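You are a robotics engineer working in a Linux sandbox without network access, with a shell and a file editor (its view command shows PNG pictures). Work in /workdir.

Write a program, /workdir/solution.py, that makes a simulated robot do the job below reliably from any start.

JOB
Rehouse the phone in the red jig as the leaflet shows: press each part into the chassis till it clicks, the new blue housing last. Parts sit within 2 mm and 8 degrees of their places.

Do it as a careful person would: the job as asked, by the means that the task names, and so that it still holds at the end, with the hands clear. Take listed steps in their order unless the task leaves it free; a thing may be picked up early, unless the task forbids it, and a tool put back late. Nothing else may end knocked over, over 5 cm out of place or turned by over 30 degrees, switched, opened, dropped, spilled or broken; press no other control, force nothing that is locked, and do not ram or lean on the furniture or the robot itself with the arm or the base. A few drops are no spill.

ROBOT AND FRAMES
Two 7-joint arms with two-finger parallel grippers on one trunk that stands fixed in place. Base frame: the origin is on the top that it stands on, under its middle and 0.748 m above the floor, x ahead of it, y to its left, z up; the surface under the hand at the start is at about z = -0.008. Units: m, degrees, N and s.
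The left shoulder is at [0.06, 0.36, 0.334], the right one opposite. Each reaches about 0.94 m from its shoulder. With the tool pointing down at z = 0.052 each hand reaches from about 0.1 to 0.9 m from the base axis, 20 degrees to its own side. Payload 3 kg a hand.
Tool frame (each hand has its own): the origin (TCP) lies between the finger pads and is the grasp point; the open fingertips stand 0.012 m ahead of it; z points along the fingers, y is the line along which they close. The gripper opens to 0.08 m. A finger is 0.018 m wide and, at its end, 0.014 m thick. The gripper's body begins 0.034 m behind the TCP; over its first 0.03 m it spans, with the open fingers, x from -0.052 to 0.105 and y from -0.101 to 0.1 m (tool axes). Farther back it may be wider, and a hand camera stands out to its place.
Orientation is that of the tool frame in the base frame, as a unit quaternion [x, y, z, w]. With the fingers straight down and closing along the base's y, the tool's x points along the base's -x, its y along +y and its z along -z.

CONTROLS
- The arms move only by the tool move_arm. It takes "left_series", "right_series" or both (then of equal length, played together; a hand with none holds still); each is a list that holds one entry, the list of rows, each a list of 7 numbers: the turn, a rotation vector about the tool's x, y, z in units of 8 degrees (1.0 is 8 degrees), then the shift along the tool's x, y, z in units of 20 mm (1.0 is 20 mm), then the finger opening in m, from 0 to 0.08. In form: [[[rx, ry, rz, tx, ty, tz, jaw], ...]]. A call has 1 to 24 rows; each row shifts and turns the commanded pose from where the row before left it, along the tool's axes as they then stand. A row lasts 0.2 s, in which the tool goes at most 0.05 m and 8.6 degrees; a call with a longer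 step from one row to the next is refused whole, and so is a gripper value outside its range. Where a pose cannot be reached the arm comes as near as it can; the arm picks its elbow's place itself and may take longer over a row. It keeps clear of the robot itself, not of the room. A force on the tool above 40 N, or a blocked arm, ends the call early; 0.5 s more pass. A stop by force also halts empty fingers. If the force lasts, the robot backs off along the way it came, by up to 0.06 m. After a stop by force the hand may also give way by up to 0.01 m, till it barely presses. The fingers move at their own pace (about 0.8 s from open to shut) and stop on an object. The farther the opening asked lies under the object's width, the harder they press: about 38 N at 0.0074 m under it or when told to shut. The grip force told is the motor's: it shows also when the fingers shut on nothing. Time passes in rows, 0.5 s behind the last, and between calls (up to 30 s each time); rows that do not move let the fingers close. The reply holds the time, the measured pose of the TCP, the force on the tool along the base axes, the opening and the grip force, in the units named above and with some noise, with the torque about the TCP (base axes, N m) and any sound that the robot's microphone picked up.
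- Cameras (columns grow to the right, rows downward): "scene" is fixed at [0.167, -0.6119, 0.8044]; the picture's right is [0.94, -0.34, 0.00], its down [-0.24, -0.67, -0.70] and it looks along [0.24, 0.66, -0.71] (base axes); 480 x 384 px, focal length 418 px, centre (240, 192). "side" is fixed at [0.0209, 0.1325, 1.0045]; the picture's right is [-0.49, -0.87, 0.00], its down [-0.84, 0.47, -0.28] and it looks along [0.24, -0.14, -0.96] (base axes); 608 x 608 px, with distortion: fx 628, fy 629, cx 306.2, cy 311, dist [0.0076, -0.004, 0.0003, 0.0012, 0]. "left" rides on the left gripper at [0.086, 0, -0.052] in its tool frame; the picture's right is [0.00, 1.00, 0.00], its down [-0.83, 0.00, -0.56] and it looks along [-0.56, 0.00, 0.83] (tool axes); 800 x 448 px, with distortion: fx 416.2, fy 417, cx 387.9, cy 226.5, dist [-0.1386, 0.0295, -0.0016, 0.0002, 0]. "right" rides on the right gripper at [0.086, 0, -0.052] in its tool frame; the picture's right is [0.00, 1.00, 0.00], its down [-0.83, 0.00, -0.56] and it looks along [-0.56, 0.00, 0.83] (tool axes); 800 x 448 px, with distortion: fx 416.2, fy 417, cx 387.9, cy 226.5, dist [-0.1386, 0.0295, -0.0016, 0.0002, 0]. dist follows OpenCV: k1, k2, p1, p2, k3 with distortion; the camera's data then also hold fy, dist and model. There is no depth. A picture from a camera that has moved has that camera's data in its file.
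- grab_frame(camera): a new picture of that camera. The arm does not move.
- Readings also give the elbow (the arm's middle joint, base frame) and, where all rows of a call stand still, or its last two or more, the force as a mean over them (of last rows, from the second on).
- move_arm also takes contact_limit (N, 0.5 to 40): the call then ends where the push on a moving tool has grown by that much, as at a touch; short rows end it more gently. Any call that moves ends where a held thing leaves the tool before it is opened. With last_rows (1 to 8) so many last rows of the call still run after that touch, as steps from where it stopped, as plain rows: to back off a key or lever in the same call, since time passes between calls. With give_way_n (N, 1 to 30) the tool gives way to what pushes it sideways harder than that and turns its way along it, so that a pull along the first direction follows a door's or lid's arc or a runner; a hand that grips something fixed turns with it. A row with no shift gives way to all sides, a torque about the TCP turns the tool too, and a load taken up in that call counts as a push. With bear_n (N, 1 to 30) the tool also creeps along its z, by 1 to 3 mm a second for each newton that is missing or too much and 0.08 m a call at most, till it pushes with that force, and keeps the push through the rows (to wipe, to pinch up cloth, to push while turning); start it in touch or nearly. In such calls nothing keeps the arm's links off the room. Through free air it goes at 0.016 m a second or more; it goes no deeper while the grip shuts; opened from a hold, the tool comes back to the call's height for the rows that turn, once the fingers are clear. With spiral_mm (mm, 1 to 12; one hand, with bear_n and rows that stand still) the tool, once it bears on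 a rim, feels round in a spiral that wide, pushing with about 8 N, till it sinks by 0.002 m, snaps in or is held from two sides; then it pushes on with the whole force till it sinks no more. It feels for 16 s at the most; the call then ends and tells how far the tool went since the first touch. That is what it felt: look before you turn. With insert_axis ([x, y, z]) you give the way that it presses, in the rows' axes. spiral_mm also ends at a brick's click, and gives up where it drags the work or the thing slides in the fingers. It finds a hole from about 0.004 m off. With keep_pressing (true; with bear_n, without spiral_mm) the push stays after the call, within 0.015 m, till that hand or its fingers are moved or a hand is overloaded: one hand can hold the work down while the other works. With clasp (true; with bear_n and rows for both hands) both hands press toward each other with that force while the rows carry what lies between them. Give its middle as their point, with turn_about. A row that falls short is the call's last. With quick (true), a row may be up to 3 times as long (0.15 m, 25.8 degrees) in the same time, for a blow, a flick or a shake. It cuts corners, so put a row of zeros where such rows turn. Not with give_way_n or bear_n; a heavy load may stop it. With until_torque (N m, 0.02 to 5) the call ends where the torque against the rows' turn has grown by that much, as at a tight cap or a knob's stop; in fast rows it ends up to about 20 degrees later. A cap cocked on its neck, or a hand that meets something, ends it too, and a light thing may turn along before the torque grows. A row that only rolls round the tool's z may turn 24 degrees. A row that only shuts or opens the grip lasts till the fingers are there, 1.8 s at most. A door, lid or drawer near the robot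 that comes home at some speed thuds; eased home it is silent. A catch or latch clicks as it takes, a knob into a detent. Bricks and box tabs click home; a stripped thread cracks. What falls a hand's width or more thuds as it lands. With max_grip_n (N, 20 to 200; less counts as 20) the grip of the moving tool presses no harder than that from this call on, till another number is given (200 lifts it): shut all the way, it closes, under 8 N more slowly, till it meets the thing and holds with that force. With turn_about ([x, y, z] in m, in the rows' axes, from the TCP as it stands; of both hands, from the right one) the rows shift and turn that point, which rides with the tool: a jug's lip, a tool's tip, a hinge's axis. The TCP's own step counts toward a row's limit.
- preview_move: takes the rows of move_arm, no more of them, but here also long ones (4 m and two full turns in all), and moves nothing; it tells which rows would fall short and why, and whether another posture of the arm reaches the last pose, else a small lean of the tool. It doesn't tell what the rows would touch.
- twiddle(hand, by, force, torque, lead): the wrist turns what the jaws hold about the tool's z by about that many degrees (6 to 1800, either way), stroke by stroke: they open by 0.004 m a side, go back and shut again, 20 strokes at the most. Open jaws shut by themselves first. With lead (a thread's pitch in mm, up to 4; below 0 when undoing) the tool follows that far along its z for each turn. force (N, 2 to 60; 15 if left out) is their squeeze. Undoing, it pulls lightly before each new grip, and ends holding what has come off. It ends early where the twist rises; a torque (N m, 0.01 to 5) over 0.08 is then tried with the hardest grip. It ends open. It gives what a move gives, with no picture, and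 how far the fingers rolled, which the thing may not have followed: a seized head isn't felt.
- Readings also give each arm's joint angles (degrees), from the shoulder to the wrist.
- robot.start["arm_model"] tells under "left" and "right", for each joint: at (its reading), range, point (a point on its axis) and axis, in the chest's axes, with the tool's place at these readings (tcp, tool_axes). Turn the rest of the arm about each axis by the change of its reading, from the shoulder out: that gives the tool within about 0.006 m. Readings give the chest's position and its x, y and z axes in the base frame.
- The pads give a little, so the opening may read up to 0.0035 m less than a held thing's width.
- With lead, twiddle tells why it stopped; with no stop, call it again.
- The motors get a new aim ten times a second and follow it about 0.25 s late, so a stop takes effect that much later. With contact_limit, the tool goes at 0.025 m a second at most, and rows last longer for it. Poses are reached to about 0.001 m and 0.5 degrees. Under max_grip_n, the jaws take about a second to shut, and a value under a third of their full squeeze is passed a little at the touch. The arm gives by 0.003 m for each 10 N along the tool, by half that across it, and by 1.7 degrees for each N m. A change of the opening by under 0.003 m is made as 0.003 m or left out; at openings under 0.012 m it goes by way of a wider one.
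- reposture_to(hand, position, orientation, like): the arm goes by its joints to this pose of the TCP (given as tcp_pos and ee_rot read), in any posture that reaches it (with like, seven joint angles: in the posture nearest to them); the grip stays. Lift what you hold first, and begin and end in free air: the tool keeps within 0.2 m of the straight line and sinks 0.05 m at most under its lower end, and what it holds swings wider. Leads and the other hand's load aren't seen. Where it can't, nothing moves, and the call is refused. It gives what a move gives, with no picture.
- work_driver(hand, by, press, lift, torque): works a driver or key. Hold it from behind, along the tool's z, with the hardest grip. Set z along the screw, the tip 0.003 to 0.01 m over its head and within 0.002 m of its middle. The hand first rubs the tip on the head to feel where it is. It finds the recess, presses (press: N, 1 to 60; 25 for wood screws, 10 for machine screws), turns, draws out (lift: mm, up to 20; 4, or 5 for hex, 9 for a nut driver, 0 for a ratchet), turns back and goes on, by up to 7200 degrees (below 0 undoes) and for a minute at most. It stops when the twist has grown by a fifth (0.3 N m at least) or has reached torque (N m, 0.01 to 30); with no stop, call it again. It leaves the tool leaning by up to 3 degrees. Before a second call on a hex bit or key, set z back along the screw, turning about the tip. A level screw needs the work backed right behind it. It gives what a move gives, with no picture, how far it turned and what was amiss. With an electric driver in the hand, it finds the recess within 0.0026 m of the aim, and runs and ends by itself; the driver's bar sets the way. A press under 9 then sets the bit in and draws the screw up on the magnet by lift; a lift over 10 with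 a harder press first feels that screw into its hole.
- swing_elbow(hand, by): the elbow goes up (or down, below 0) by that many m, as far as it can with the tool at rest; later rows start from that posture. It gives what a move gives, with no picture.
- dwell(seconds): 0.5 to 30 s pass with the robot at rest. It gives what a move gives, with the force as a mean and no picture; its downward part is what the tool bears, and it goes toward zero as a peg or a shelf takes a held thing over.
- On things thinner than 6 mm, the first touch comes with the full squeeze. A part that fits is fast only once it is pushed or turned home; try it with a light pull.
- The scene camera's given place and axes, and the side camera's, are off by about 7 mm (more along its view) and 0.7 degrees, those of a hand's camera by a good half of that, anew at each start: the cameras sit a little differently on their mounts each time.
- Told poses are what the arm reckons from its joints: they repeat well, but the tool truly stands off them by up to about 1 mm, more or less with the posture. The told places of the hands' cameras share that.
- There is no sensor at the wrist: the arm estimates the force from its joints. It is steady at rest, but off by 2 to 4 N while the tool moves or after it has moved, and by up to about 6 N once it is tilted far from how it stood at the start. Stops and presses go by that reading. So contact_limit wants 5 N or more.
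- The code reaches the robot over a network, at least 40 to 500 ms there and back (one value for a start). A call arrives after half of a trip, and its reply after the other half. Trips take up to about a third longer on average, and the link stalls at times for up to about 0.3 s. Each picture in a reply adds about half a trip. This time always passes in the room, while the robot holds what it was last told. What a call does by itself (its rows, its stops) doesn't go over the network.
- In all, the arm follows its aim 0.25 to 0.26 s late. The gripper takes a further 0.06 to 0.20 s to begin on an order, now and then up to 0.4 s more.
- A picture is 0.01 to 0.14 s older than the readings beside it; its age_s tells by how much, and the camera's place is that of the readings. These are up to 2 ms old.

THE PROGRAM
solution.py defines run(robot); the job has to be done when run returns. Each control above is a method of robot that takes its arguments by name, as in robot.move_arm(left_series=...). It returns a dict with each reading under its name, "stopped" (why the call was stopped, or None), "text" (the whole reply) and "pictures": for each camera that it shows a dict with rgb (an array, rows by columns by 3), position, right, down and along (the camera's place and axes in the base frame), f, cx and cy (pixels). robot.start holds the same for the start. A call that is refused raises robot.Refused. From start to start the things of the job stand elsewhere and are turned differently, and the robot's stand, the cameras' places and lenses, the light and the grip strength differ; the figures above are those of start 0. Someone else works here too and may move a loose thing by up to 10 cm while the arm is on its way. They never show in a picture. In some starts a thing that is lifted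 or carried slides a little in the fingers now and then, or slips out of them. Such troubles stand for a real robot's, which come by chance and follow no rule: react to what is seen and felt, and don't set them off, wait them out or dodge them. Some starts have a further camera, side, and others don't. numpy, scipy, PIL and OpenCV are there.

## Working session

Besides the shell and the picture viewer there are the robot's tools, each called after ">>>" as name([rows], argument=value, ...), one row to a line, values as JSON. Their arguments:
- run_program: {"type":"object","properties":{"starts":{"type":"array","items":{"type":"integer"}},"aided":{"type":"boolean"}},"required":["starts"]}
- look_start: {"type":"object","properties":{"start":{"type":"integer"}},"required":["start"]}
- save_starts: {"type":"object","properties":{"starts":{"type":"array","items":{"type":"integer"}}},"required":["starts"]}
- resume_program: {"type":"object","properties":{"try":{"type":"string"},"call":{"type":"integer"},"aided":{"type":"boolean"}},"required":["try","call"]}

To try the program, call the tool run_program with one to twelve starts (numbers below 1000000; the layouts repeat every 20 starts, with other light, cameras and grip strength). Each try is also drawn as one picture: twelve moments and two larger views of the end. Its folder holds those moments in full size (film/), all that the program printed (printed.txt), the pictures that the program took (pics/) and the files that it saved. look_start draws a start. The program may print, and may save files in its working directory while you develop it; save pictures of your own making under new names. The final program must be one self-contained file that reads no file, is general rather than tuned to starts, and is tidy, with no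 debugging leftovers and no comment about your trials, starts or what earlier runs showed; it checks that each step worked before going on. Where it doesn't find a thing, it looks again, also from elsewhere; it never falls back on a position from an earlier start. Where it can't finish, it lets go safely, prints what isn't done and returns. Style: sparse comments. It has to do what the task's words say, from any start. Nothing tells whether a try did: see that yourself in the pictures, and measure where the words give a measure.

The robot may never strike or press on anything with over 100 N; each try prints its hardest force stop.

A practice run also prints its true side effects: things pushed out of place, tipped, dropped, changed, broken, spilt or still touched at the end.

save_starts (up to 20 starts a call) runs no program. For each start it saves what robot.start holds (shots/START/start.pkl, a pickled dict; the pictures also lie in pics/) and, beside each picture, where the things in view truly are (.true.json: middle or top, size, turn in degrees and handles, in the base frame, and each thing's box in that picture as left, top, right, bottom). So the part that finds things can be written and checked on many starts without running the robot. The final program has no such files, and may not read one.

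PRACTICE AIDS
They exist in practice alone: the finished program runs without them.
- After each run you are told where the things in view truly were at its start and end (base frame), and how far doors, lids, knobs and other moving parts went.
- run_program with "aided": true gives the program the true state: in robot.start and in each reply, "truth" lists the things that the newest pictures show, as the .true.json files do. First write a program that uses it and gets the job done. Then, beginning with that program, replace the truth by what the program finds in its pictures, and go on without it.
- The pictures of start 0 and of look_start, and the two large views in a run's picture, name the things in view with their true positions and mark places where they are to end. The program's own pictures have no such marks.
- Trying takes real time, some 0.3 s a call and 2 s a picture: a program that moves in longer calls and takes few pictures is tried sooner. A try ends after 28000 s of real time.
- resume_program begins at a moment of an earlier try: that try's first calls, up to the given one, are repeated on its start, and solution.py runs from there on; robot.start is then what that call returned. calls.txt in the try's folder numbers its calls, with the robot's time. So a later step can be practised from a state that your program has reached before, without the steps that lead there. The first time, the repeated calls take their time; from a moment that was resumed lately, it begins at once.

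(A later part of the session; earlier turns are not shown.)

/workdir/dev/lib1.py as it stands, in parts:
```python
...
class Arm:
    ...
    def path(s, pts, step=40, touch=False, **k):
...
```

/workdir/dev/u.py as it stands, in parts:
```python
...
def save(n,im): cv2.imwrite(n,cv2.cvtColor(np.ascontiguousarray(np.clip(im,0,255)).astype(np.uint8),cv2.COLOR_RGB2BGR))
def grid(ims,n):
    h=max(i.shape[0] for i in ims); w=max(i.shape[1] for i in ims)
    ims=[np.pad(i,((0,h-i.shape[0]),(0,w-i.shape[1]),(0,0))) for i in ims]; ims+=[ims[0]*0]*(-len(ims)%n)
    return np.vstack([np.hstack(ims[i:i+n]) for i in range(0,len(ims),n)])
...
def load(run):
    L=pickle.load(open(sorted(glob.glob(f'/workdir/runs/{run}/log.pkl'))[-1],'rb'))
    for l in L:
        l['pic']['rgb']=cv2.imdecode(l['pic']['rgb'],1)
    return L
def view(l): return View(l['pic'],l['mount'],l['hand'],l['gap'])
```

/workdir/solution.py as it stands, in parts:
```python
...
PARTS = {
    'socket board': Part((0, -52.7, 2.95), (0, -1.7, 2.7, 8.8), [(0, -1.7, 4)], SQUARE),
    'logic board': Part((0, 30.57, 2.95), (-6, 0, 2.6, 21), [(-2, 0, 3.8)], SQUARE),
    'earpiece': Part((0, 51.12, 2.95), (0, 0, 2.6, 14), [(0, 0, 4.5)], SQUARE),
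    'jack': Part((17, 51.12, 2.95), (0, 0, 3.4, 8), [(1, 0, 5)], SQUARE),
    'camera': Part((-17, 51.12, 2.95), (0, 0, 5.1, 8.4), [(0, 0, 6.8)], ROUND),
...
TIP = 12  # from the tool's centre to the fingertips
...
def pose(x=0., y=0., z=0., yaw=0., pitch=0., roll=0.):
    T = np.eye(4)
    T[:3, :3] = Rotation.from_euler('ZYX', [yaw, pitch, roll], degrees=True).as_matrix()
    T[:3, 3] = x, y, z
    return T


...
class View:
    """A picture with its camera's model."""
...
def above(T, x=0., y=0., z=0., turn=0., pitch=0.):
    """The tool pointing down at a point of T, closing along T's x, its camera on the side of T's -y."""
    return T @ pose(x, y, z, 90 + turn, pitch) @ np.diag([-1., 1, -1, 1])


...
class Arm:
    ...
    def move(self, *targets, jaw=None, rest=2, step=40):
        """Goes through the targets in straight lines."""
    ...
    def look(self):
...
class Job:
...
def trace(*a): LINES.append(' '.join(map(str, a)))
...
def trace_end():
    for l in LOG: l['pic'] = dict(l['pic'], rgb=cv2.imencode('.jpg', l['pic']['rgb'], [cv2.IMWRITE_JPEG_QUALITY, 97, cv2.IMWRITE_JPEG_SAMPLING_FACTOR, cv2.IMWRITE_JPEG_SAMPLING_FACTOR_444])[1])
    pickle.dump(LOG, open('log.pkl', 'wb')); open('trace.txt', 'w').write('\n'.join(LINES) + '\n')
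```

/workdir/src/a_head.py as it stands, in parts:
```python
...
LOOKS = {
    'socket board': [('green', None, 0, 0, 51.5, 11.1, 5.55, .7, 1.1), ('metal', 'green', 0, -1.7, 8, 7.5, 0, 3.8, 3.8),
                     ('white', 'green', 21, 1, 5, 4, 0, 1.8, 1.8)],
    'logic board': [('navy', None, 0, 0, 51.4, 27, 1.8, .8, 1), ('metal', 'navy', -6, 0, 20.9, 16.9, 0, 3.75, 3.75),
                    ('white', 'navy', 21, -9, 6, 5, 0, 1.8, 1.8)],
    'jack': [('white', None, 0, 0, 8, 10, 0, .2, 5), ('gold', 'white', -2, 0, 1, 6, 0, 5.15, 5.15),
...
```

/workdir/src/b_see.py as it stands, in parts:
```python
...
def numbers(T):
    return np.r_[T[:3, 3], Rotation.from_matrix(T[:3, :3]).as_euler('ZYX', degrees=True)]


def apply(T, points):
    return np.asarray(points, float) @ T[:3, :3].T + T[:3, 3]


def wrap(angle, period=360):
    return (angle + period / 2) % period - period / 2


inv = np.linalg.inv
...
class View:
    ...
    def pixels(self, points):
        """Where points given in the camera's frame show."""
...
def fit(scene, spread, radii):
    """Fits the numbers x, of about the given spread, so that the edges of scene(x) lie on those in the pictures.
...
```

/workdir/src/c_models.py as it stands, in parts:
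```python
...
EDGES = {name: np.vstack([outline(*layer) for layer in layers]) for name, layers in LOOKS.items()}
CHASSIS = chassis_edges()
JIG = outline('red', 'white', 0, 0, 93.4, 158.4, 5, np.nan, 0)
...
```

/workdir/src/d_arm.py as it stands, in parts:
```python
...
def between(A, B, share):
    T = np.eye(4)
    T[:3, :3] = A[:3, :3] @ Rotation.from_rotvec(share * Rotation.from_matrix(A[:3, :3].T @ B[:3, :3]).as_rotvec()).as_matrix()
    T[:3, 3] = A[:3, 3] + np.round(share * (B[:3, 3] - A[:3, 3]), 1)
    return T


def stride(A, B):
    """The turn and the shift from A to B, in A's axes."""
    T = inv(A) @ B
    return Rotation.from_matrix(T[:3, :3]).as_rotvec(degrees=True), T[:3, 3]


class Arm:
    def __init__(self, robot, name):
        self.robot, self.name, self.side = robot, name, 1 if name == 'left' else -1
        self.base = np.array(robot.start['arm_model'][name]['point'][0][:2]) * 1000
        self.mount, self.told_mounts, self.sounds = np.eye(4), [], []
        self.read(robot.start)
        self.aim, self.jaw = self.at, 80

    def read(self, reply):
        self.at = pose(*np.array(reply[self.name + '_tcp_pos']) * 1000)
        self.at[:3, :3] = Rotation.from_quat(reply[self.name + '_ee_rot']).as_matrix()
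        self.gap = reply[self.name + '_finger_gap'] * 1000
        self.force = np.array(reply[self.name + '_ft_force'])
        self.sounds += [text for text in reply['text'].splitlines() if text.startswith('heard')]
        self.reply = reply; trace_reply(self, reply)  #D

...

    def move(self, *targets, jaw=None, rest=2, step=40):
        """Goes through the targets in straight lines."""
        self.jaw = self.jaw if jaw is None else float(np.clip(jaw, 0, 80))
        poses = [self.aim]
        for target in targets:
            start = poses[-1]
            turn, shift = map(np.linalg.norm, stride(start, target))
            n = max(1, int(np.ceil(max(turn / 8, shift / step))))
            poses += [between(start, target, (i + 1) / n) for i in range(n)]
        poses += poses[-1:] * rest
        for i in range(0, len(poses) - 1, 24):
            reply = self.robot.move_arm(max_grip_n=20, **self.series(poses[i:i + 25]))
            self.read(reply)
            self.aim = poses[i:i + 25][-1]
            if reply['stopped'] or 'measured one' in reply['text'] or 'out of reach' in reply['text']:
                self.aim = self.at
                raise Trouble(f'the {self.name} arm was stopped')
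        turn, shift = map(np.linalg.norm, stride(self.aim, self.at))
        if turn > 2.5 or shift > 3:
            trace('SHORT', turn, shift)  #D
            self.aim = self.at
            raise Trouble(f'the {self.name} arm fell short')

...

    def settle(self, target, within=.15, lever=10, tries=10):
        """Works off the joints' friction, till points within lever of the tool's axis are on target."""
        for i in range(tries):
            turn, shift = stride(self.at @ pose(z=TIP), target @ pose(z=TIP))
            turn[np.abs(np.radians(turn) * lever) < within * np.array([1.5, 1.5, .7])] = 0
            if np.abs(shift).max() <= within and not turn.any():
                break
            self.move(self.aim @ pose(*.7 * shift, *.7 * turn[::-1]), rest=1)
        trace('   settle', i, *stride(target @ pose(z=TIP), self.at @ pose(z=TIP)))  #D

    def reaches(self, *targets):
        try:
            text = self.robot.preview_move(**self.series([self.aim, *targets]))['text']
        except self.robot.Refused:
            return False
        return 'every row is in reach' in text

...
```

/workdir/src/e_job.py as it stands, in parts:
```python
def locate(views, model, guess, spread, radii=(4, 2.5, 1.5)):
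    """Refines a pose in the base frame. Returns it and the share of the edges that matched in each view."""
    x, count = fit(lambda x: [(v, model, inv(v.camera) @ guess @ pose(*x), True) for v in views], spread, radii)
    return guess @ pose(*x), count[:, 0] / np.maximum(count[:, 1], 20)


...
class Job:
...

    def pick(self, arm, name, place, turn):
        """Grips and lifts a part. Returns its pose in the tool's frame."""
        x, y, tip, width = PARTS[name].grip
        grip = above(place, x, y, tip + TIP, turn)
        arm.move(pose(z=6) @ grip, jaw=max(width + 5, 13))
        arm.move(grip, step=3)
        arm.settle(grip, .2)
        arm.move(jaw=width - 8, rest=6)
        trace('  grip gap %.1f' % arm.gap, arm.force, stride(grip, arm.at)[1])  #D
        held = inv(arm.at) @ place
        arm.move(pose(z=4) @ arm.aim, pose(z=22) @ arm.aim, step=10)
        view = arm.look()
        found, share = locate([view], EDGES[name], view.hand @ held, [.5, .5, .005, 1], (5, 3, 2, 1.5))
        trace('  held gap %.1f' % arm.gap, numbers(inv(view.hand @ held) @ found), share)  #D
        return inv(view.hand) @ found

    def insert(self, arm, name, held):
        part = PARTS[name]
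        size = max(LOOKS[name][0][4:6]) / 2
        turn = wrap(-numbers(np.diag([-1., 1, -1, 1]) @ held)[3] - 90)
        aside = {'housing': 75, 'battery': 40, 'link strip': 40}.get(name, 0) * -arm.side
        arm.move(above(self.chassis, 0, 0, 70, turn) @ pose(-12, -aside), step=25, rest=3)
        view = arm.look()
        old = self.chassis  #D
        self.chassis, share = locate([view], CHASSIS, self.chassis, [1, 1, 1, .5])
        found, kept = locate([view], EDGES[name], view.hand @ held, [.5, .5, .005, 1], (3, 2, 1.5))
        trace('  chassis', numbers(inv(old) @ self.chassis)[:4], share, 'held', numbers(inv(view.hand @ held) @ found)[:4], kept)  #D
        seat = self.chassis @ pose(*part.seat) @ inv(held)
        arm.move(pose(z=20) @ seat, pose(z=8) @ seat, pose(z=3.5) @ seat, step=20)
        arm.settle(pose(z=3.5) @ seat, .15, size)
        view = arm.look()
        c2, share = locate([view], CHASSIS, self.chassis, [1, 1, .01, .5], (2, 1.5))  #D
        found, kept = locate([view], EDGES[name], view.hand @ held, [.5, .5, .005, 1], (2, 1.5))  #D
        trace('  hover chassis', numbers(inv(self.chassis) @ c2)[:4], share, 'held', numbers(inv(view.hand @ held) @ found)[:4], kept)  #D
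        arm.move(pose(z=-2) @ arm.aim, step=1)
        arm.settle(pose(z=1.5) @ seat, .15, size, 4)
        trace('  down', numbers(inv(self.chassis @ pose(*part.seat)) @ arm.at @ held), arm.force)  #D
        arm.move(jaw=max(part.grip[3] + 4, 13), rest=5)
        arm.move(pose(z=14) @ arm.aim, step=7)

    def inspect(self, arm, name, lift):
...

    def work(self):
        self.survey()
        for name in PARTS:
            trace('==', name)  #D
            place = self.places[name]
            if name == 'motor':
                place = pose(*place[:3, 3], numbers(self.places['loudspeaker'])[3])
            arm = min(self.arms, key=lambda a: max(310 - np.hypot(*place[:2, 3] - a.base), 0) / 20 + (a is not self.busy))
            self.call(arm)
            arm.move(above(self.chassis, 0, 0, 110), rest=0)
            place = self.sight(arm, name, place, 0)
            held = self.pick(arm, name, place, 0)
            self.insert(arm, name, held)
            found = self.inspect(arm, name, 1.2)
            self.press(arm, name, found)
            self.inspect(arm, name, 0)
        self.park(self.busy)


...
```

View /workdir/v/a.png

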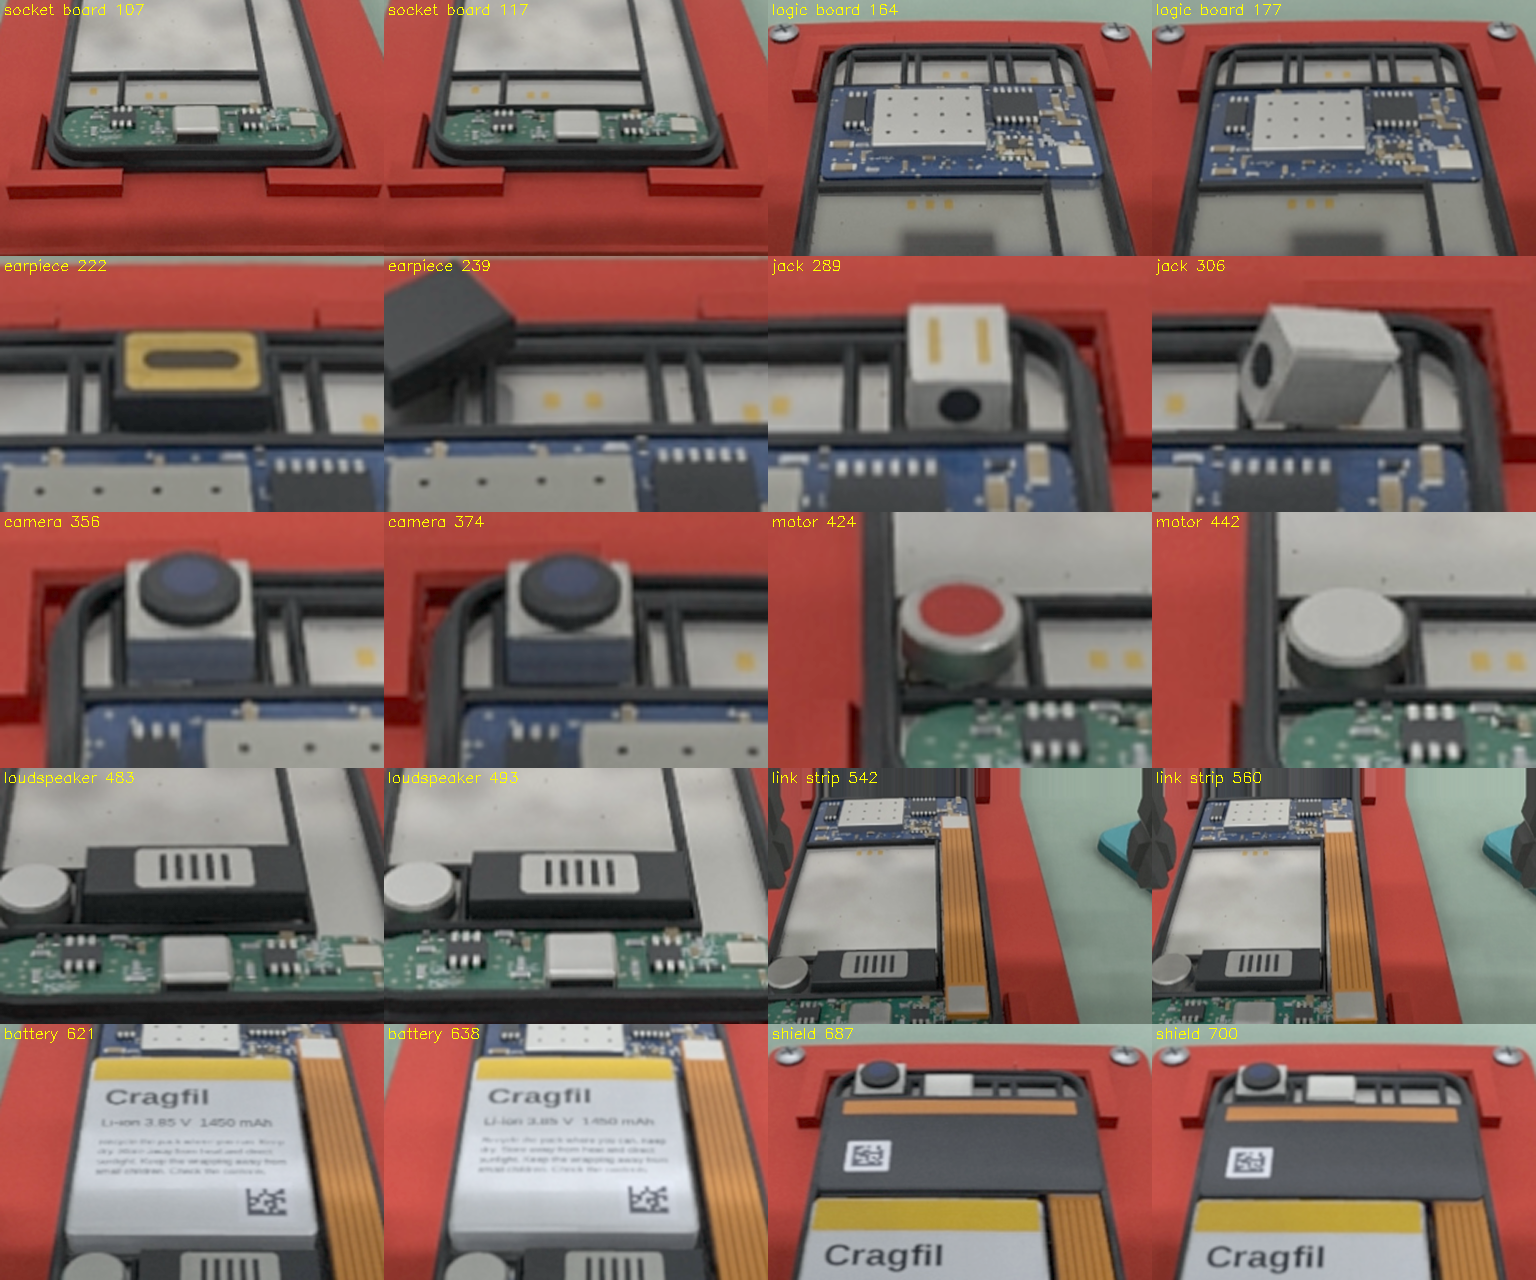

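```bash
cd /workdir; cat > /tmp/a.py <<'E'
import sys; sys.path.insert(0,'dev')
from u import *
exec(open('src/e_job.py').read().split('def patches')[0])
L=load('012_start3'); J=None
print({k:v for k,v in L[20]['pic'].items() if k!='rgb'})
for i,l in enumerate(L):
    if l['tag'] in('inspect','insert') and l['arm']=='right' and l['hand'][2,3]>30 and l['t']<500:
        v=view(l); J=J if J is not None else l['chassis']
        j,s=locate([v],JIG,J,[1,1,1,.5,.2,.2],(6,4,2,1.5)); c,s2=locate([v],CHASSIS,J,[1,1,1,.5,.2,.2],(5,3,2,1.5))
        print(l['tag'][:4],l['name'][:4],int(l['hand'][2,3]),'jig',numbers(inv(J)@j),'ch',numbers(inv(J)@c))
E
python3 /tmp/a.py
```

```text
{'position': array([ 0.2 , -0.01,  0.13]), 'right': array([-0.03,  1.  , -0.  ]), 'down': array([0.83, 0.03, 0.56]), 'along': array([ 0.56,  0.02, -0.83]), 'f': 416.2, 'cx': 387.9, 'cy': 226.5, 'fy': 417.0, 'dist': array([-0.14,  0.03, -0.  ,  0.  ,  0.  ]), 'model': 'radial', 'age_s': 0.103}
inse sock 75 jig [-0.97 -0.   -0.13 -0.02  0.06  0.01] ch [-1.04 -0.24 -0.16 -0.05 -0.1  -0.03]
insp sock 38 jig [-0.8  -0.64 -0.1  -0.03 -0.03  0.05] ch [-0.63  0.33 -0.15  0.17  0.14  0.01]
insp sock 95 jig [-1.02 -0.4  -0.28 -0.01 -0.1   0.01] ch [-0.83 -0.05 -0.35  0.14 -0.16  0.  ]
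insp sock 38 jig [-0.92 -0.7   0.09 -0.01 -0.03  0.06] ch [-0.6   0.27 -0.05 -0.01  0.16 -0.16]
insp sock 95 jig [-1.07 -0.25 -0.01 -0.02 -0.1  -0.  ] ch [-0.74  0.07 -0.03 -0.04 -0.14  0.  ]
inse logi 76 jig [-0.98  0.    0.02 -0.03  0.01  0.01] ch [-0.69 -0.01 -0.01 -0.05 -0.09 -0.03]
insp logi 38 jig [-1.25  0.07 -0.2  -0.02 -0.11  0.03] ch [-0.87  0.12 -0.2   0.   -0.05  0.11]
insp logi 96 jig [-1.09 -0.44  0.02  0.01 -0.06 -0.01] ch [-0.74 -0.06  0.   -0.02 -0.04  0.02]
insp logi 38 jig [-1.06  0.08 -0.02 -0.01 -0.11  0.03] ch [-1.46  0.13 -0.02 -0.02 -0.09  0.12]
insp logi 95 jig [-1.16 -0.4  -0.07  0.   -0.05  0.  ] ch [-1.58  0.03 -0.09 -0.03 -0.08  0.15]
inse earp 75 jig [-0.86 -0.33  0.05 -0.02  0.12 -0.01] ch [-1.34 -0.01  0.02 -0.03  0.03  0.06]
insp earp 38 jig [-1.23 -0.23 -0.32 -0.02 -0.08  0.05] ch [-1.38  0.28 -0.35 -0.02 -0.02 -0.02]
insp earp 95 jig [-1.3  -0.26 -0.13 -0.01 -0.08  0.02] ch [-1.46 -0.69 -0.13 -0.    0.06  0.22]
insp earp 38 jig [-1.34 -0.17 -0.08 -0.03 -0.06  0.06] ch [-1.42 -0.65 -0.1   0.33 -0.03  0.06]
insp earp 94 jig [-1.18 -0.55 -0.05  0.   -0.06  0.01] ch [-1.27 -0.82 -0.07  0.37  0.06  0.2 ]
inse jack 75 jig [-1.21 -0.23 -0.13 -0.02  0.11 -0.01] ch [-1.34 -0.58 -0.14  0.34  0.06  0.06]
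insp jack 38 jig [-1.44 -0.16 -0.14  0.01 -0.1  -0.01] ch [-0.64 -0.65  0.01  0.24 -0.15  0.63]
insp jack 95 jig [-1.28 -0.6   0.09 -0.01 -0.03  0.01] ch [-1.41 -0.91  0.11  0.26 -0.02  0.23]
insp jack 38 jig [-1.22 -0.04 -0.06  0.01 -0.14  0.02] ch [-1.13 -0.55 -0.11 -0.29 -0.17  0.08]
insp jack 95 jig [-1.36 -0.45  0.01  0.01 -0.09  0.02] ch [-1.32 -0.77  0.04 -0.27 -0.11  0.22]
inse came 75 jig [-1.02 -0.26  0.11 -0.04  0.05  0.01] ch [-1.   -0.72  0.1  -0.32  0.    0.06]
inse came 30 jig [-1.29 -0.45  0.15 -0.03 -0.07  0.02] ch [-0.94 -1.16  0.24 -0.03 -0.19  0.11]
insp came 38 jig [-1.26 -0.26 -0.   -0.06 -0.05  0.01] ch [-1.02 -0.57  0.01 -0.19 -0.02  0.01]
insp came 95 jig [-0.92 -0.44  0.06 -0.01 -0.08  0.02] ch [-0.7  -0.6   0.11 -0.15  0.04  0.25]
insp came 38 jig [-1.42 -0.46 -0.   -0.06 -0.07  0.01] ch [-1.37 -0.64 -0.03 -0.41 -0.12 -0.02]
insp came 95 jig [-1.3  -0.5  -0.21 -0.01 -0.04 -0.03] ch [-1.27 -0.57 -0.24 -0.39  0.16  0.25]
inse moto 75 jig [-1.17 -0.38  0.11 -0.01  0.11  0.01] ch [-1.18 -0.49  0.1  -0.39  0.23  0.15]
insp moto 38 jig [-1.13 -0.96  0.15 -0.07 -0.03 -0.01] ch [-1.52 -0.71  0.25  0.08 -0.05  0.04]
insp moto 94 jig [-0.96 -0.45 -0.01 -0.01 -0.04  0.02] ch [-1.3  -0.64  0.03  0.06  0.09  0.26]
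insp moto 38 jig [-0.98 -1.19  0.15 -0.1  -0.03  0.01] ch [-1.46 -1.1   0.21 -0.02 -0.04  0.03]
insp moto 95 jig [-1.03 -0.43 -0.1  -0.01 -0.03 -0.  ] ch [-1.46 -0.73 -0.07 -0.03  0.01  0.23]
inse loud 75 jig [-1.12 -1.51  0.09 -0.03 -0.02 -0.02] ch [-1.56 -0.89  0.07 -0.05  0.13  0.09]
insp loud 38 jig [-0.93 -0.92 -0.04 -0.03  0.03 -0.03] ch [-1.36 -0.03 -0.22 -0.07  0.14 -0.22]
insp loud 95 jig [-1.28 -0.45  0.08 -0.02 -0.06 -0.01] ch [-1.71 -0.8   0.1  -0.    0.08  0.3 ]
insp loud 38 jig [-0.94 -0.4   0.17 -0.04 -0.04 -0.01] ch [-1.15  0.72 -0.02 -0.25  0.13 -0.23]
insp loud 95 jig [-1.26 -0.42  0.   -0.01 -0.05  0.  ] ch [-1.49 -0.07 -0.01 -0.22  0.07  0.33]
```

```bash
cd /workdir; grep -E " (223\.8|217\.2|290\.6|357\.9|283\.8) s" runs/012_start3/calls.txt
cat > dev/exp.py <<'E'
# usage: exp.py run time body.py : builds solution.py that resumes with the logged calibration
from u import *
L=load(sys.argv[1]); t=float(sys.argv[2]); M={l['arm']:l['mount'] for l in L if l['t']<=t}
TM={l['arm']:numbers(inv(l['hand'])@View(l['pic']).told) for l in L}
ch=([l for l in L if l['t']>t+.2]+L[-1:])[0]['chassis']
s=''.join(open(f).read() for f in sorted(glob.glob('src/*.py')))
s+=f'''

def run(robot):
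    robot.start.setdefault('arm_model', dict(left=dict(point=[[.06,.36]]), right=dict(point=[[.06,-.36]])))
    job = Job(robot); job.chassis = np.array({ch.tolist()})
    for a in job.arms:
        a.mount = np.array({ {k:v.tolist() for k,v in M.items()} }[a.name]); a.told_mounts = [{ {k:v.tolist() for k,v in TM.items()} }[a.name]] * 9; a.jaw = min(a.gap, 80)
    try: body(job, *job.arms)
    finally: trace_end()
'''+open(sys.argv[3]).read()
open('solution.py','w').write(s)
E
cat > /tmp/b.py <<'E'
def body(self, L, arm):
    name='earpiece'; seat=self.chassis@pose(*PARTS[name].seat)
    P=above(seat,0,0,4.5+TIP)
    arm.move(pose(z=20)@P,pose(z=3)@P,jaw=0,rest=5); arm.look()
    for z in (2,1.5,1,.5,0,-.5,-1,-1.5,-2,-3,-4,-5,-6,-7,-8,-6,-4,-2,-1,0,1,2,4):
        try: arm.move(pose(z=z)@P,step=.5,rest=2)
        except Trouble: pass
        trace(z,numbers(inv(seat)@arm.at)[:3]-[0,0,4.5+TIP],arm.force,arm.gap)
        if z in (0,-2,-4,-8,4): arm.look()
E
python3 dev/exp.py 012_start3 223.8 /tmp/b.py
```

```text
167 217.2 s move_arm
172 223.8 s move_arm
221 283.8 s move_arm
226 290.6 s move_arm
280 357.9 s move_arm
```

>>> resume_program(try="012_start3", call=172)

```text
start 3: the program ran to its end; ended at 273 s after 33 calls; force stops 3, the hardest at 43 N; side effects: rh earpiece is still touched; picture: runs/013_start3/film.png
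truly, at the start (base frame, m): blue logic board middle [0.311, -0.123, 0.012], turned -63.0 degrees; green socket board middle [0.18, 0.178, 0.012], turned -96.0 degrees; square camera middle [0.292, 0.187, 0.013], turned -98.0 degrees; gold earpiece middle [0.285, 0.138, 0.012], turned -100.0 degrees; white headphone jack middle [0.278, 0.088, 0.012], turned -95.0 degrees; round vibration motor middle [0.238, 0.195, 0.012], turned -97.0 degrees; long loudspeaker middle [0.231, 0.146, 0.012], turned -99.0 degrees; orange link strip middle [0.195, 0.096, 0.012], turned -101.0 degrees; black board shield middle [0.259, -0.152, 0.012], turned -58.0 degrees; small phone battery middle [0.199, -0.186, 0.012], turned -60.0 degrees; new blue housing middle [0.299, -0.238, 0.014], turned -62.0 degrees; blue charging board middle [0.356, 0.302, 0.039], turned -89.0 degrees; white sleeve middle [0.386, 0.438, 0.027], turned -89.0 degrees; phone leaflet middle [0.561, -0.005, 0.129], turned -81.0 degrees; power bank leaflet middle [0.551, 0.612, 0.129], turned -89.0 degrees; silver torch lens middle [0.298, 0.302, 0.014], turned -89.0 degrees
truly, at the end (base frame, m): blue logic board middle [0.309, -0.008, 0.011], turned -89.0 degrees; green socket board middle [0.226, -0.009, 0.011], turned -89.0 degrees; square camera middle [0.292, 0.187, 0.013], turned -98.0 degrees; gold earpiece middle [0.33, -0.007, 0.011], turned -89.0 degrees; white headphone jack middle [0.278, 0.088, 0.012], turned -95.0 degrees; round vibration motor middle [0.238, 0.195, 0.012], turned -97.0 degrees; long loudspeaker middle [0.231, 0.146, 0.012], turned -99.0 degrees; orange link strip middle [0.195, 0.096, 0.012], turned -101.0 degrees; black board shield middle [0.259, -0.152, 0.012],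 turned -58.0 degrees; small phone battery middle [0.199, -0.186, 0.012], turned -60.0 degrees; new blue housing middle [0.299, -0.238, 0.014], turned -62.0 degrees; stripped phone chassis middle [0.279, -0.008, 0.009], turned -89.0 degrees; small parts mat middle [0.231, 0.146, 0.003], turned -98.0 degrees; large parts mat middle [0.276, -0.198, 0.007], turned -60.0 degrees; phone leaflet middle [0.561, -0.005, 0.129], turned -81.0 degrees; blue port bung middle [0.259, 0.279, 0.014], turned -89.0 degrees
```

```bash
cd /workdir; cat > dev/tips.py <<'E'
from u import *
L=load(sys.argv[1]); sl=slice(*[int(x) if x else None for x in sys.argv[2].split(':')]) if len(sys.argv)>2 else slice(None); ims=[]
for l in L[sl]:
    v=view(l); u=v.pixels(apply(inv(v.camera)@v.hand,[0,0,16])); im=cv2.getRectSubPix(l['pic']['rgb'],(192,112),tuple(map(float,u)))
    im=np.ascontiguousarray(cv2.resize(im,None,fx=2,fy=2,interpolation=cv2.INTER_CUBIC)[::-1,::-1]); im=(255*(im/255)**.6).astype(np.uint8); cv2.putText(im,'%s %.0f'%(l['tag'],l['t']),(3,14),0,.5,(255,255,0),1); ims.append(im)
save('v/a.png',grid(ims,4 if len(ims)>6 else 3))
E
r=$(ls runs | tail -1); cat runs/$r/trace.txt; python3 dev/tips.py $r
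```

```text
2 [-0.48  0.35  1.56] [0.9 0.4 1.5] 0.0
1.5 [-0.48  0.35  1.56] [0.9 0.3 1.5] 0.0
1 [-0.48  0.35  1.56] [0.7 0.3 1.4] 0.0
0.5 [-0.57  0.45  1.46] [ 0.7 -0.1  3.7] 0.0
0 [-0.67  0.45  1.46] [0.8 0.1 3.7] 0.0
-0.5 [-0.67  0.55  1.36] [ 0.2 -0.7  6.7] 0.0
-1 [-0.67  0.55  1.36] [ 0.4 -1.   6.6] 0.0
-1.5 [-0.67  0.65  1.26] [-0.2 -2.1  9.7] 0.0
SHORT 0.3945407758171856 3.4452866353904343
-2 [-0.67  0.75  1.26] [-0.1 -1.8  9.7] 0.0
   >> 240.4 ['heard: snap'] [ 1.  -1.7 17.3]
SHORT 0.5143130410079889 3.397057550292627
-3 [-0.26  1.15  0.16] [ 1.  -1.7 17.3] 0.0
SHORT 0.36498861055842113 4.263801121065589
-4 [-0.36  1.15  0.06] [-1.  -2.1 27.5] 0.0
   >> 246.2 ['stopped in row 11 (right hand): the force on the tool passed its limit at 42 N (the readings are from after the stop); the commanded pose is now the measured one'] [0.1 0.7 5.1]
-5 [-0.16  1.35  0.26] [0.1 0.7 5.1] 0.0
SHORT 0.16785246730754264 6.294441992742498
-6 [-0.36  1.55  0.06] [-0.5 -2.7 21.4] 0.0
SHORT 0.13471727078323814 7.170076708097347
-7 [-0.36  1.55 -0.04] [-1.  -6.1 38.1] 0.0
   >> 254.7 ['stopped in row 2 (right hand): the force on the tool passed its limit at 43 N (the readings are from after the stop); the commanded pose is now the measured one'] [ 1.5 -0.3  4.7]
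-8 [-0.36  1.55  0.26] [ 1.5 -0.3  4.7] 0.0
SHORT 0.35098815566903674 6.30158710167527
-6 [-0.46  1.55  0.06] [ 1.2 -4.7 23.2] 0.0
SHORT 0.517326083613167 4.290687590584995
-4 [-0.36  1.55 -0.04] [ 2.  -4.5 30.7] 0.0
-2 [-0.46  1.55 -0.04] [ 4.5 -3.9 35.3] 0.0
-1 [-0.46  1.55 -0.04] [ 4.7 -4.1 35.3] 0.0
0 [-0.46  1.55 -0.04] [ 7.5 -4.4 32.3] 0.0
1 [-0.46  1.55 -0.04] [ 5.9 -2.5 29.5] 0.0
2 [-0.46  1.55  0.06] [ 6.2 -1.8 26.6] 0.0
SHORT 0.1678524673075427 4.173727350941861
4 [-0.46  1.45  0.06] [ 7.4 -0.5 20.7] 0.0
```

View /workdir/v/a.png

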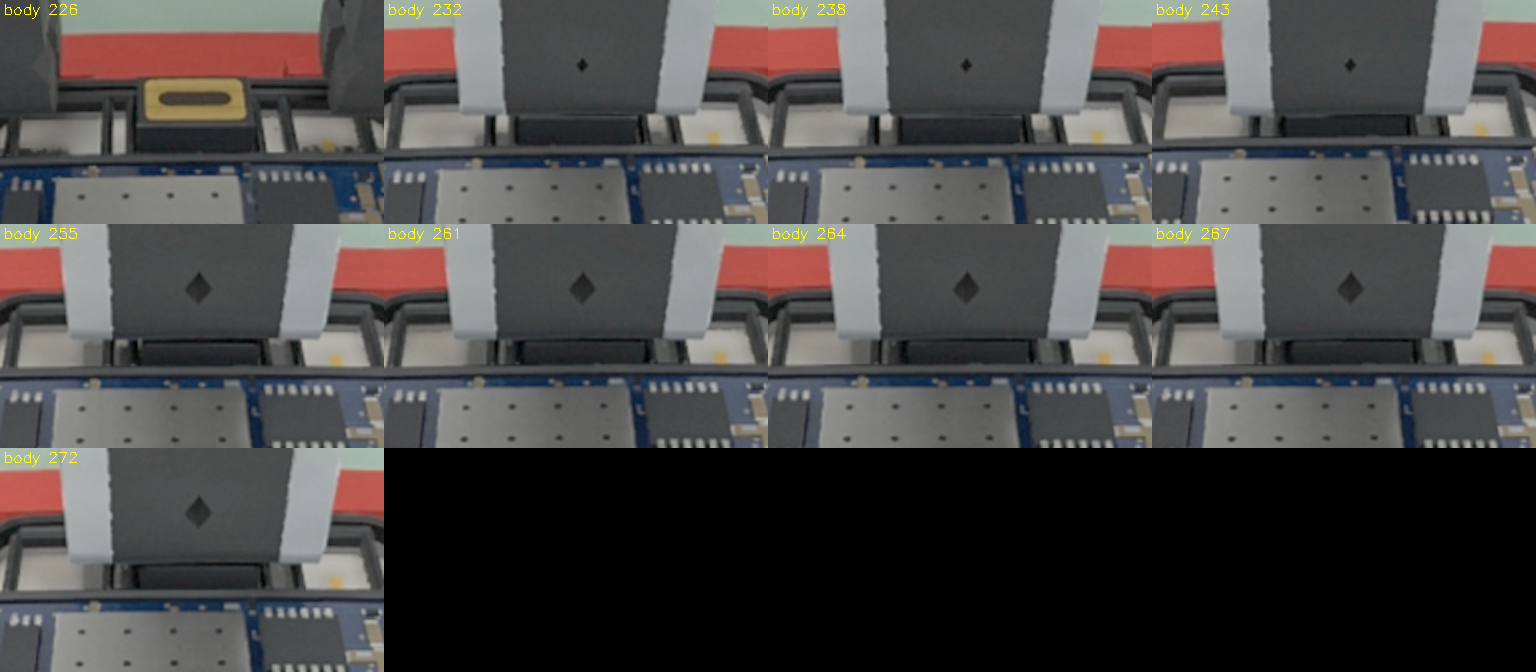

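```bash
cd /workdir; cat > /tmp/b.py <<'E'
def body(self, L, arm):
    rng=np.random.default_rng(0)
    for where in ((0,50),(0,-50)):
      P=above(self.chassis,*where,35)
      arm.move(P,jaw=40,rest=5)
      for label,ups,step,rest in (('1.2',(1.2,),40,1),('2',(2,),40,1),('2 rest4',(2,),40,4),('2,2',(2,2),40,1),('5/1.25',(5,),1.25,1),('5',(5,5),40,1)):
        E=[]
        for i in range(8):
            T=P@pose(*rng.uniform(-.6,.6,3),*rng.uniform(-.3,.3,3))
            arm.move(*[pose(z=u)@T for u in ups],T,step=step,rest=rest)
            t,s=stride(T,arm.at); E.append(np.r_[s,t])
        trace(label,'mean',np.mean(E,0),'sd',np.std(E,0))
    for j,kw in ((80,{}),(0,{}),(80,{}),(30,{}),(13,{}),(0,{})):
        g=[]
        for i in range(4):
            t=arm.reply['clock']; arm.move(jaw=j,rest=1); g.append((round(arm.reply['clock']-t,1),round(arm.gap,1)))
        trace(j,g)
E
python3 dev/exp.py 012_start3 223.8 /tmp/b.py
```

```text
(no output)
```

>>> resume_program(try="012_start3", call=172)

```text
start 3: the program ran to its end; ended at 411 s after 122 calls; force stops 0; side effects: none; picture: runs/014_start3/film.png
truly, at the start (base frame, m): blue logic board middle [0.311, -0.123, 0.012], turned -63.0 degrees; green socket board middle [0.18, 0.178, 0.012], turned -96.0 degrees; square camera middle [0.292, 0.187, 0.013], turned -98.0 degrees; gold earpiece middle [0.285, 0.138, 0.012], turned -100.0 degrees; white headphone jack middle [0.278, 0.088, 0.012], turned -95.0 degrees; round vibration motor middle [0.238, 0.195, 0.012], turned -97.0 degrees; long loudspeaker middle [0.231, 0.146, 0.012], turned -99.0 degrees; orange link strip middle [0.195, 0.096, 0.012], turned -101.0 degrees; black board shield middle [0.259, -0.152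, 0.012], turned -58.0 degrees; small phone battery middle [0.199, -0.186, 0.012], turned -60.0 degrees; new blue housing middle [0.299, -0.238, 0.014], turned -62.0 degrees; blue charging board middle [0.356, 0.302, 0.039], turned -89.0 degrees; white sleeve middle [0.386, 0.438, 0.027], turned -89.0 degrees; phone leaflet middle [0.561, -0.005, 0.129], turned -81.0 degrees; power bank leaflet middle [0.551, 0.612, 0.129], turned -89.0 degrees; silver torch lens middle [0.298, 0.302, 0.014], turned -89.0 degrees
truly, at the end (base frame, m): blue logic board middle [0.309, -0.007, 0.011], turned -89.0 degrees; green socket board middle [0.226, -0.009, 0.011], turned -89.0 degrees; square camera middle [0.292, 0.187, 0.013], turned -98.0 degrees; gold earpiece middle [0.329, -0.007, 0.013], turned -89.0 degrees; white headphone jack middle [0.278, 0.088, 0.012], turned -95.0 degrees; round vibration motor middle [0.238, 0.195, 0.012], turned -97.0 degrees; long loudspeaker middle [0.231, 0.146, 0.012], turned -99.0 degrees; orange link strip middle [0.195, 0.096, 0.012], turned -101.0 degrees; black board shield middle [0.259, -0.152, 0.012], turned -58.0 degrees; small phone battery middle [0.199, -0.186, 0.012], turned -60.0 degrees; new blue housing middle [0.299, -0.238, 0.014], turned -62.0 degrees; stripped phone chassis middle [0.279, -0.008, 0.009], turned -89.0 degrees; small parts mat middle [0.231, 0.146, 0.003], turned -98.0 degrees; large parts mat middle [0.276, -0.198, 0.007], turned -60.0 degrees; red button middle [0.215, 0.278, 0.014], turned -89.0 degrees; blue port bung middle [0.259, 0.279, 0.014], turned -89.0 degrees
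```

```bash
cd /workdir; r=$(ls runs | tail -1); cat runs/$r/trace.txt
```

```text
1.2 mean [-0.65 -0.08 -0.12 -0.2  -0.    0.21] sd [0.17 0.21 0.29 0.1  0.16 0.08]
2 mean [-0.57 -0.02 -0.1  -0.15 -0.04  0.17] sd [0.17 0.32 0.18 0.15 0.2  0.13]
2 rest4 mean [-0.55 -0.08 -0.12 -0.14 -0.02  0.32] sd [0.16 0.3  0.21 0.12 0.15 0.13]
2,2 mean [-0.55 -0.2  -0.   -0.23  0.07  0.21] sd [0.29 0.21 0.2  0.1  0.19 0.07]
5/1.25 mean [-0.61 -0.11  0.   -0.27 -0.08  0.24] sd [0.19 0.24 0.2  0.08 0.18 0.11]
5 mean [-0.46 -0.16 -0.07 -0.15 -0.05  0.26] sd [0.16 0.21 0.15 0.11 0.15 0.17]
1.2 mean [-0.55  0.4  -0.15 -0.2  -0.09  0.22] sd [0.24 0.3  0.24 0.13 0.16 0.17]
2 mean [-0.54  0.31  0.05 -0.09 -0.12  0.12] sd [0.44 0.13 0.24 0.09 0.09 0.1 ]
2 rest4 mean [-0.83  0.39  0.15 -0.28 -0.06  0.18] sd [0.29 0.21 0.31 0.11 0.12 0.18]
2,2 mean [-0.45  0.34  0.09 -0.09 -0.15  0.24] sd [0.17 0.2  0.18 0.17 0.09 0.2 ]
5/1.25 mean [-0.59  0.17  0.17 -0.16 -0.03  0.13] sd [0.31 0.31 0.1  0.17 0.18 0.17]
5 mean [-0.53  0.24  0.14 -0.23 -0.02  0.08] sd [0.19 0.18 0.21 0.14 0.14 0.14]
80 [(1.2, 80.0), (0.8, 80.0), (0.8, 80.0), (0.9, 80.0)]
0 [(4.0, 0.0), (0.8, 0.0), (1.1, 0.0), (0.8, 0.0)]
80 [(1.4, 80.0), (0.8, 80.0), (0.9, 80.0), (0.8, 80.0)]
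30 [(2.6, 30.2), (0.9, 30.2), (0.8, 30.2), (0.8, 30.2)]
13 [(1.4, 13.2), (0.8, 13.2), (0.8, 13.2), (0.8, 13.2)]
0 [(1.2, 0.6), (0.8, 0.6), (0.9, 0.6), (0.8, 0.6)]
```

```bash
cd /workdir; python3 - <<'E'
s=open('src/d_arm.py').read()
a=s.index('    def settle'); b=s.index('    def reaches')
s=s[:a]+'''    def settle(self, target, within, tries=12):
        """The arm lands a little differently each time: tries till x, y, z and yaw are within their bounds."""
        bias = np.zeros(6)
        for i in range(tries):
            miss = numbers(inv(self.at @ pose(z=TIP)) @ target @ pose(z=TIP))
            if np.all(abs(miss[:4]) <= np.multiply(within, 1 + i / tries)):
                break
            bias += .25 * np.clip(miss, -.6, .6)
            self.move(target @ pose(*bias + self.dice.uniform(-1, 1, 6) * [.2, .2, .15, .05, .15, .15]), rest=0)
        trace('   settle', i, miss)  #D

    def grip(self, jaw):
        for _ in range(3):
            before = self.gap
            self.move(jaw=jaw, rest=1)
            if abs(self.gap - self.jaw) < 1 or abs(self.gap - before) < .5:
                break

'''+s[b:]
s=s.replace("        self.read(robot.start)\n","        self.dice = np.random.default_rng(0)\n        self.read(robot.start)\n")
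s=s.replace("rest=2, step=40):","rest=2, step=40, pressing=False):").replace("if turn > 2.5 or shift > 3:","if not pressing and (turn > 2.5 or shift > 4):").replace("  #D\n            self.aim = self.at\n","  #D\n")
open('src/d_arm.py','w').write(s)
s=open('src/e_job.py').read()
a=s.index('    def pick'); b=s.index('    def work')
s=s[:a]+'''    def pick(self, arm, name, place, turn):
        """Grips and lifts a part. Returns its pose in the tool's frame."""
        x, y, tip, width = PARTS[name].grip
        grip = above(place, x, y, tip + TIP, turn)
        arm.move(pose(z=6) @ grip, rest=0)
        arm.grip(max(width + 4, 13))
        arm.move(grip, step=3, rest=1)
        arm.settle(grip, [.5, .5, .2, 1])
        before = arm.at
        arm.grip(width - 8)
        trace('  grip gap %.1f' % arm.gap, arm.force, stride(grip, arm.at)[1])  #D
        held = inv(between(before, arm.at, .5)) @ place
        arm.move(pose(z=4) @ arm.aim, pose(z=22) @ arm.aim, step=10)
        view = arm.look()
        found, share = locate([view], EDGES[name], view.hand @ held, [.5, .5, .5, 1], (5, 3, 2, 1.5))  #D
        trace('  free', numbers(inv(view.hand @ held) @ found), share)  #D
        held, share = self.check_hold(view, name, held)
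        return held

    def check_hold(self, view, name, held):
        """Refines a held part's pose across the line of sight, which is all that one picture tells well."""
        T = inv(view.camera) @ view.hand @ held
        sight = inv(T)[:3, 3] / np.linalg.norm(T[:3, 3])
        level = np.cross(sight, [0, 0, 1]) / np.hypot(*sight[:2])
        across = np.array([level, np.cross(sight, level)])
        x, count = fit(lambda x: [(view, EDGES[name], T @ pose(*x[:2] @ across, x[2]), True)], [.5, .5, 1], (5, 3, 2, 1.5))
        trace('  held', x[:2] @ across, x[2:], count[:, 0] / count[:, 1])  #D
        return held @ pose(*x[:2] @ across, x[2]), count[0, 0] / max(count[0, 1], 20)

    def insert(self, arm, name, held, off=(0, 0)):
        part = PARTS[name]
        size = max(LOOKS[name][0][4:6]) / 2
        turn = wrap(-numbers(np.diag([-1., 1, -1, 1]) @ held)[3] - 90)
        aside = {'housing': 85, 'battery': 40, 'link strip': 40}.get(name, 0) * -arm.side
        arm.move(above(self.chassis, 0, 0, 70, turn) @ pose(-5, -aside), step=25, rest=3)
        view = arm.look()
        old = self.chassis  #D
        self.chassis, share = locate([view], CHASSIS, self.chassis, [1, 1, 1, .5])
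        trace('  chassis', numbers(inv(old) @ self.chassis)[:4], share)  #D
        seat = self.chassis @ pose(*part.seat) @ pose(*off) @ inv(held)
        arm.move(pose(z=20) @ seat, pose(z=8) @ seat, pose(z=4) @ seat, pose(z=1.9) @ seat, step=20, rest=1)
        arm.settle(pose(z=1.9) @ seat, [.15, .15, .3, np.degrees(.15 / size)])
        trace('  down', numbers(inv(self.chassis @ pose(*part.seat)) @ arm.at @ held), arm.force)  #D
        arm.grip(max(part.grip[3] + 4, 13))
        arm.move(pose(z=14) @ arm.aim, step=7, rest=0)

    def inspect(self, arm, name, lift):
        arm.move(above(self.chassis, 0, 5 + max(PARTS[name].seat[1], 0) * .8, 70))
        view = arm.look()
        old = self.chassis  #D
        self.chassis, s = locate([view], CHASSIS, self.chassis, [1, 1, 1, .5], (5, 3, 2, 1.5))
        seat = self.chassis @ pose(*PARTS[name].seat)
        found, share = locate([view], EDGES[name], seat @ pose(z=lift), [1, 1, 1e-4, 3], (6, 4, 2.5, 1.5))
        trace('  inspect', numbers(inv(seat) @ found)[:4], share, 'chassis', numbers(inv(old) @ self.chassis)[:4], s)  #D
        return found

    def press(self, arm, name, found, drag=0):
        seat = self.chassis @ pose(*PARTS[name].seat)
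        off = (inv(seat) @ found)[:2, 3]
        point = above(seat @ pose(*off), *PARTS[name].presses[0]) @ pose(z=-TIP)
        arm.move(pose(z=20) @ point, pose(z=4) @ point, jaw=0, rest=0)
        arm.grip(0)
        arm.sounds.clear()
        log = []  #D
        if drag:
            arm.move(pose(z=.3) @ point, step=1.5, rest=0, pressing=True)
            log.append((*numbers(inv(point) @ arm.at)[:3].round(1), arm.force[2]))  #D
            point = pose(*seat[:3, :2] @ off / np.linalg.norm(off) * -drag) @ point
            arm.move(pose(z=.3) @ point, step=.5, rest=0, pressing=True)
            log.append((*numbers(inv(point) @ arm.at)[:3].round(1), *arm.force))  #D
        for depth in np.arange(1, 10, 1.5):
            arm.move(pose(z=-depth) @ point, step=1.5, rest=0, pressing=True)
            log.append((round(arm.at[2, 3] - point[2, 3], 1), arm.force[2]))  #D
            if arm.sounds or arm.force[2] > 29:
                break
        trace('  press', ' '.join('/'.join('%.1f' % v for v in l) for l in log), arm.sounds)  #D
        arm.move(pose(z=3) @ point, step=2, rest=0)
        arm.move(pose(z=14) @ point, rest=0)
        return bool(arm.sounds)

'''+s[b:]
s=s.replace('''            found = self.inspect(arm, name, 1.2)
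            self.press(arm, name, found)
''','''            for drag in 0, 1.5, 2.5:
                if self.press(arm, name, self.inspect(arm, name, 1.5), drag):
                    break
''')
open('src/e_job.py','w').write(s)
E
cat > /tmp/b.py <<'E'
def body(self, L, arm):
    name='earpiece'
    found=self.inspect(arm,name,1.5); ok=self.press(arm,name,found)
    for off in ((.6,0),(0,.6),(0,-.9),(-1,0),(1,1),(-1.5,-1.5)):
        trace('== off',off)
        found=self.inspect(arm,name,0 if ok else 1.5)
        arm.move(above(found,0,0,35),jaw=24)
        held=self.pick(arm,name,found,0)
        self.insert(arm,name,held,off)
        for drag in 0,1.5,2.5:
            ok=self.press(arm,name,self.inspect(arm,name,1.5),drag)
            if ok: break
E
python3 dev/exp.py 012_start3 223.8 /tmp/b.py
```

```text
(no output)
```

>>> resume_program(try="012_start3", call=172)

```text
start 3: the program crashed; ended at 250 s after 28 calls; force stops 0; side effects: none; picture: runs/015_start3/film.png
truly, at the start (base frame, m): blue logic board middle [0.311, -0.123, 0.012], turned -63.0 degrees; green socket board middle [0.18, 0.178, 0.012], turned -96.0 degrees; square camera middle [0.292, 0.187, 0.013], turned -98.0 degrees; gold earpiece middle [0.285, 0.138, 0.012], turned -100.0 degrees; white headphone jack middle [0.278, 0.088, 0.012], turned -95.0 degrees; round vibration motor middle [0.238, 0.195, 0.012], turned -97.0 degrees; long loudspeaker middle [0.231, 0.146, 0.012], turned -99.0 degrees; orange link strip middle [0.195, 0.096, 0.012], turned -101.0 degrees; black board shield middle [0.259, -0.152, 0.012], turned -58.0 degrees; small phone battery middle [0.199, -0.186, 0.012], turned -60.0 degrees; new blue housing middle [0.299, -0.238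, 0.014], turned -62.0 degrees; blue charging board middle [0.356, 0.302, 0.039], turned -89.0 degrees; white sleeve middle [0.386, 0.438, 0.027], turned -89.0 degrees; phone leaflet middle [0.561, -0.005, 0.129], turned -81.0 degrees; power bank leaflet middle [0.551, 0.612, 0.129], turned -89.0 degrees; silver torch lens middle [0.298, 0.302, 0.014], turned -89.0 degrees
truly, at the end (base frame, m): blue logic board middle [0.31, -0.008, 0.011], turned -89.0 degrees; green socket board middle [0.227, -0.009, 0.011], turned -89.0 degrees; square camera middle [0.292, 0.187, 0.013], turned -98.0 degrees; gold earpiece middle [0.33, -0.007, 0.011], turned -89.0 degrees; white headphone jack middle [0.278, 0.088, 0.012], turned -95.0 degrees; round vibration motor middle [0.238, 0.195, 0.012], turned -97.0 degrees; long loudspeaker middle [0.231, 0.146, 0.012], turned -99.0 degrees; orange link strip middle [0.195, 0.096, 0.012], turned -101.0 degrees; black board shield middle [0.259, -0.152, 0.012], turned -58.0 degrees; small phone battery middle [0.199, -0.186, 0.012], turned -60.0 degrees; new blue housing middle [0.299, -0.238, 0.014], turned -62.0 degrees; stripped phone chassis middle [0.279, -0.008, 0.009], turned -89.0 degrees; small parts mat middle [0.231, 0.146, 0.003], turned -98.0 degrees; large parts mat middle [0.276, -0.198, 0.007], turned -60.0 degrees; phone leaflet middle [0.561, -0.005, 0.129], turned -81.0 degrees; blue port bung middle [0.259, 0.279, 0.014], turned -89.0 degrees
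Traceback (most recent call last):
  File "solution.py", line 632, in run
    try: body(job, *job.arms)
         ~~~~^^^^^^^^^^^^^^^^
  File "solution.py", line 641, in body
    held=self.pick(arm,name,found,0)
  File "solution.py", line 517, in pick
    arm.move(pose(z=4) @ arm.aim, pose(z=22) @ arm.aim, step=10)
    ~~~~~~~~^^^^^^^^^^^^^^^^^^^^^^^^^^^^^^^^^^^^^^^^^^^^^^^^^^^^
  File "solution.py", line 348, in move
    raise Trouble(f'the {self.name} arm was stopped')
<run_path>.Trouble: the right arm was stopped
```

```bash
cd /workdir; r=$(ls runs | tail -1); cat runs/$r/trace.txt | cut -c1-200
```

```text
  inspect [-0.12 -0.49  1.5   0.22] [0.76] chassis [-0.05 -0.11 -0.22  0.01] [0.86]
   >> 231.0 ['heard: snap'] [ 1.  -1.8  9.6]
  press 1.4/5.0 0.4/9.6 ['heard: snap']
== off (0.6, 0)
  inspect [-0.01 -0.05 -0.   -0.36] [0.69] chassis [-0.09  0.2   0.37  0.03] [0.86]
   settle 8 [-0.54 -0.5   0.21 -0.09  0.23 -0.  ]
  grip gap 13.2 [ 1.2 -0.1  4.1] [ 0.7   0.   -0.11]
   >> 249.5 ['stopped in row 4 (right hand): the held thing left the tool; the commanded pose is now the measured one'] [0.6 1.6 0.6]
```

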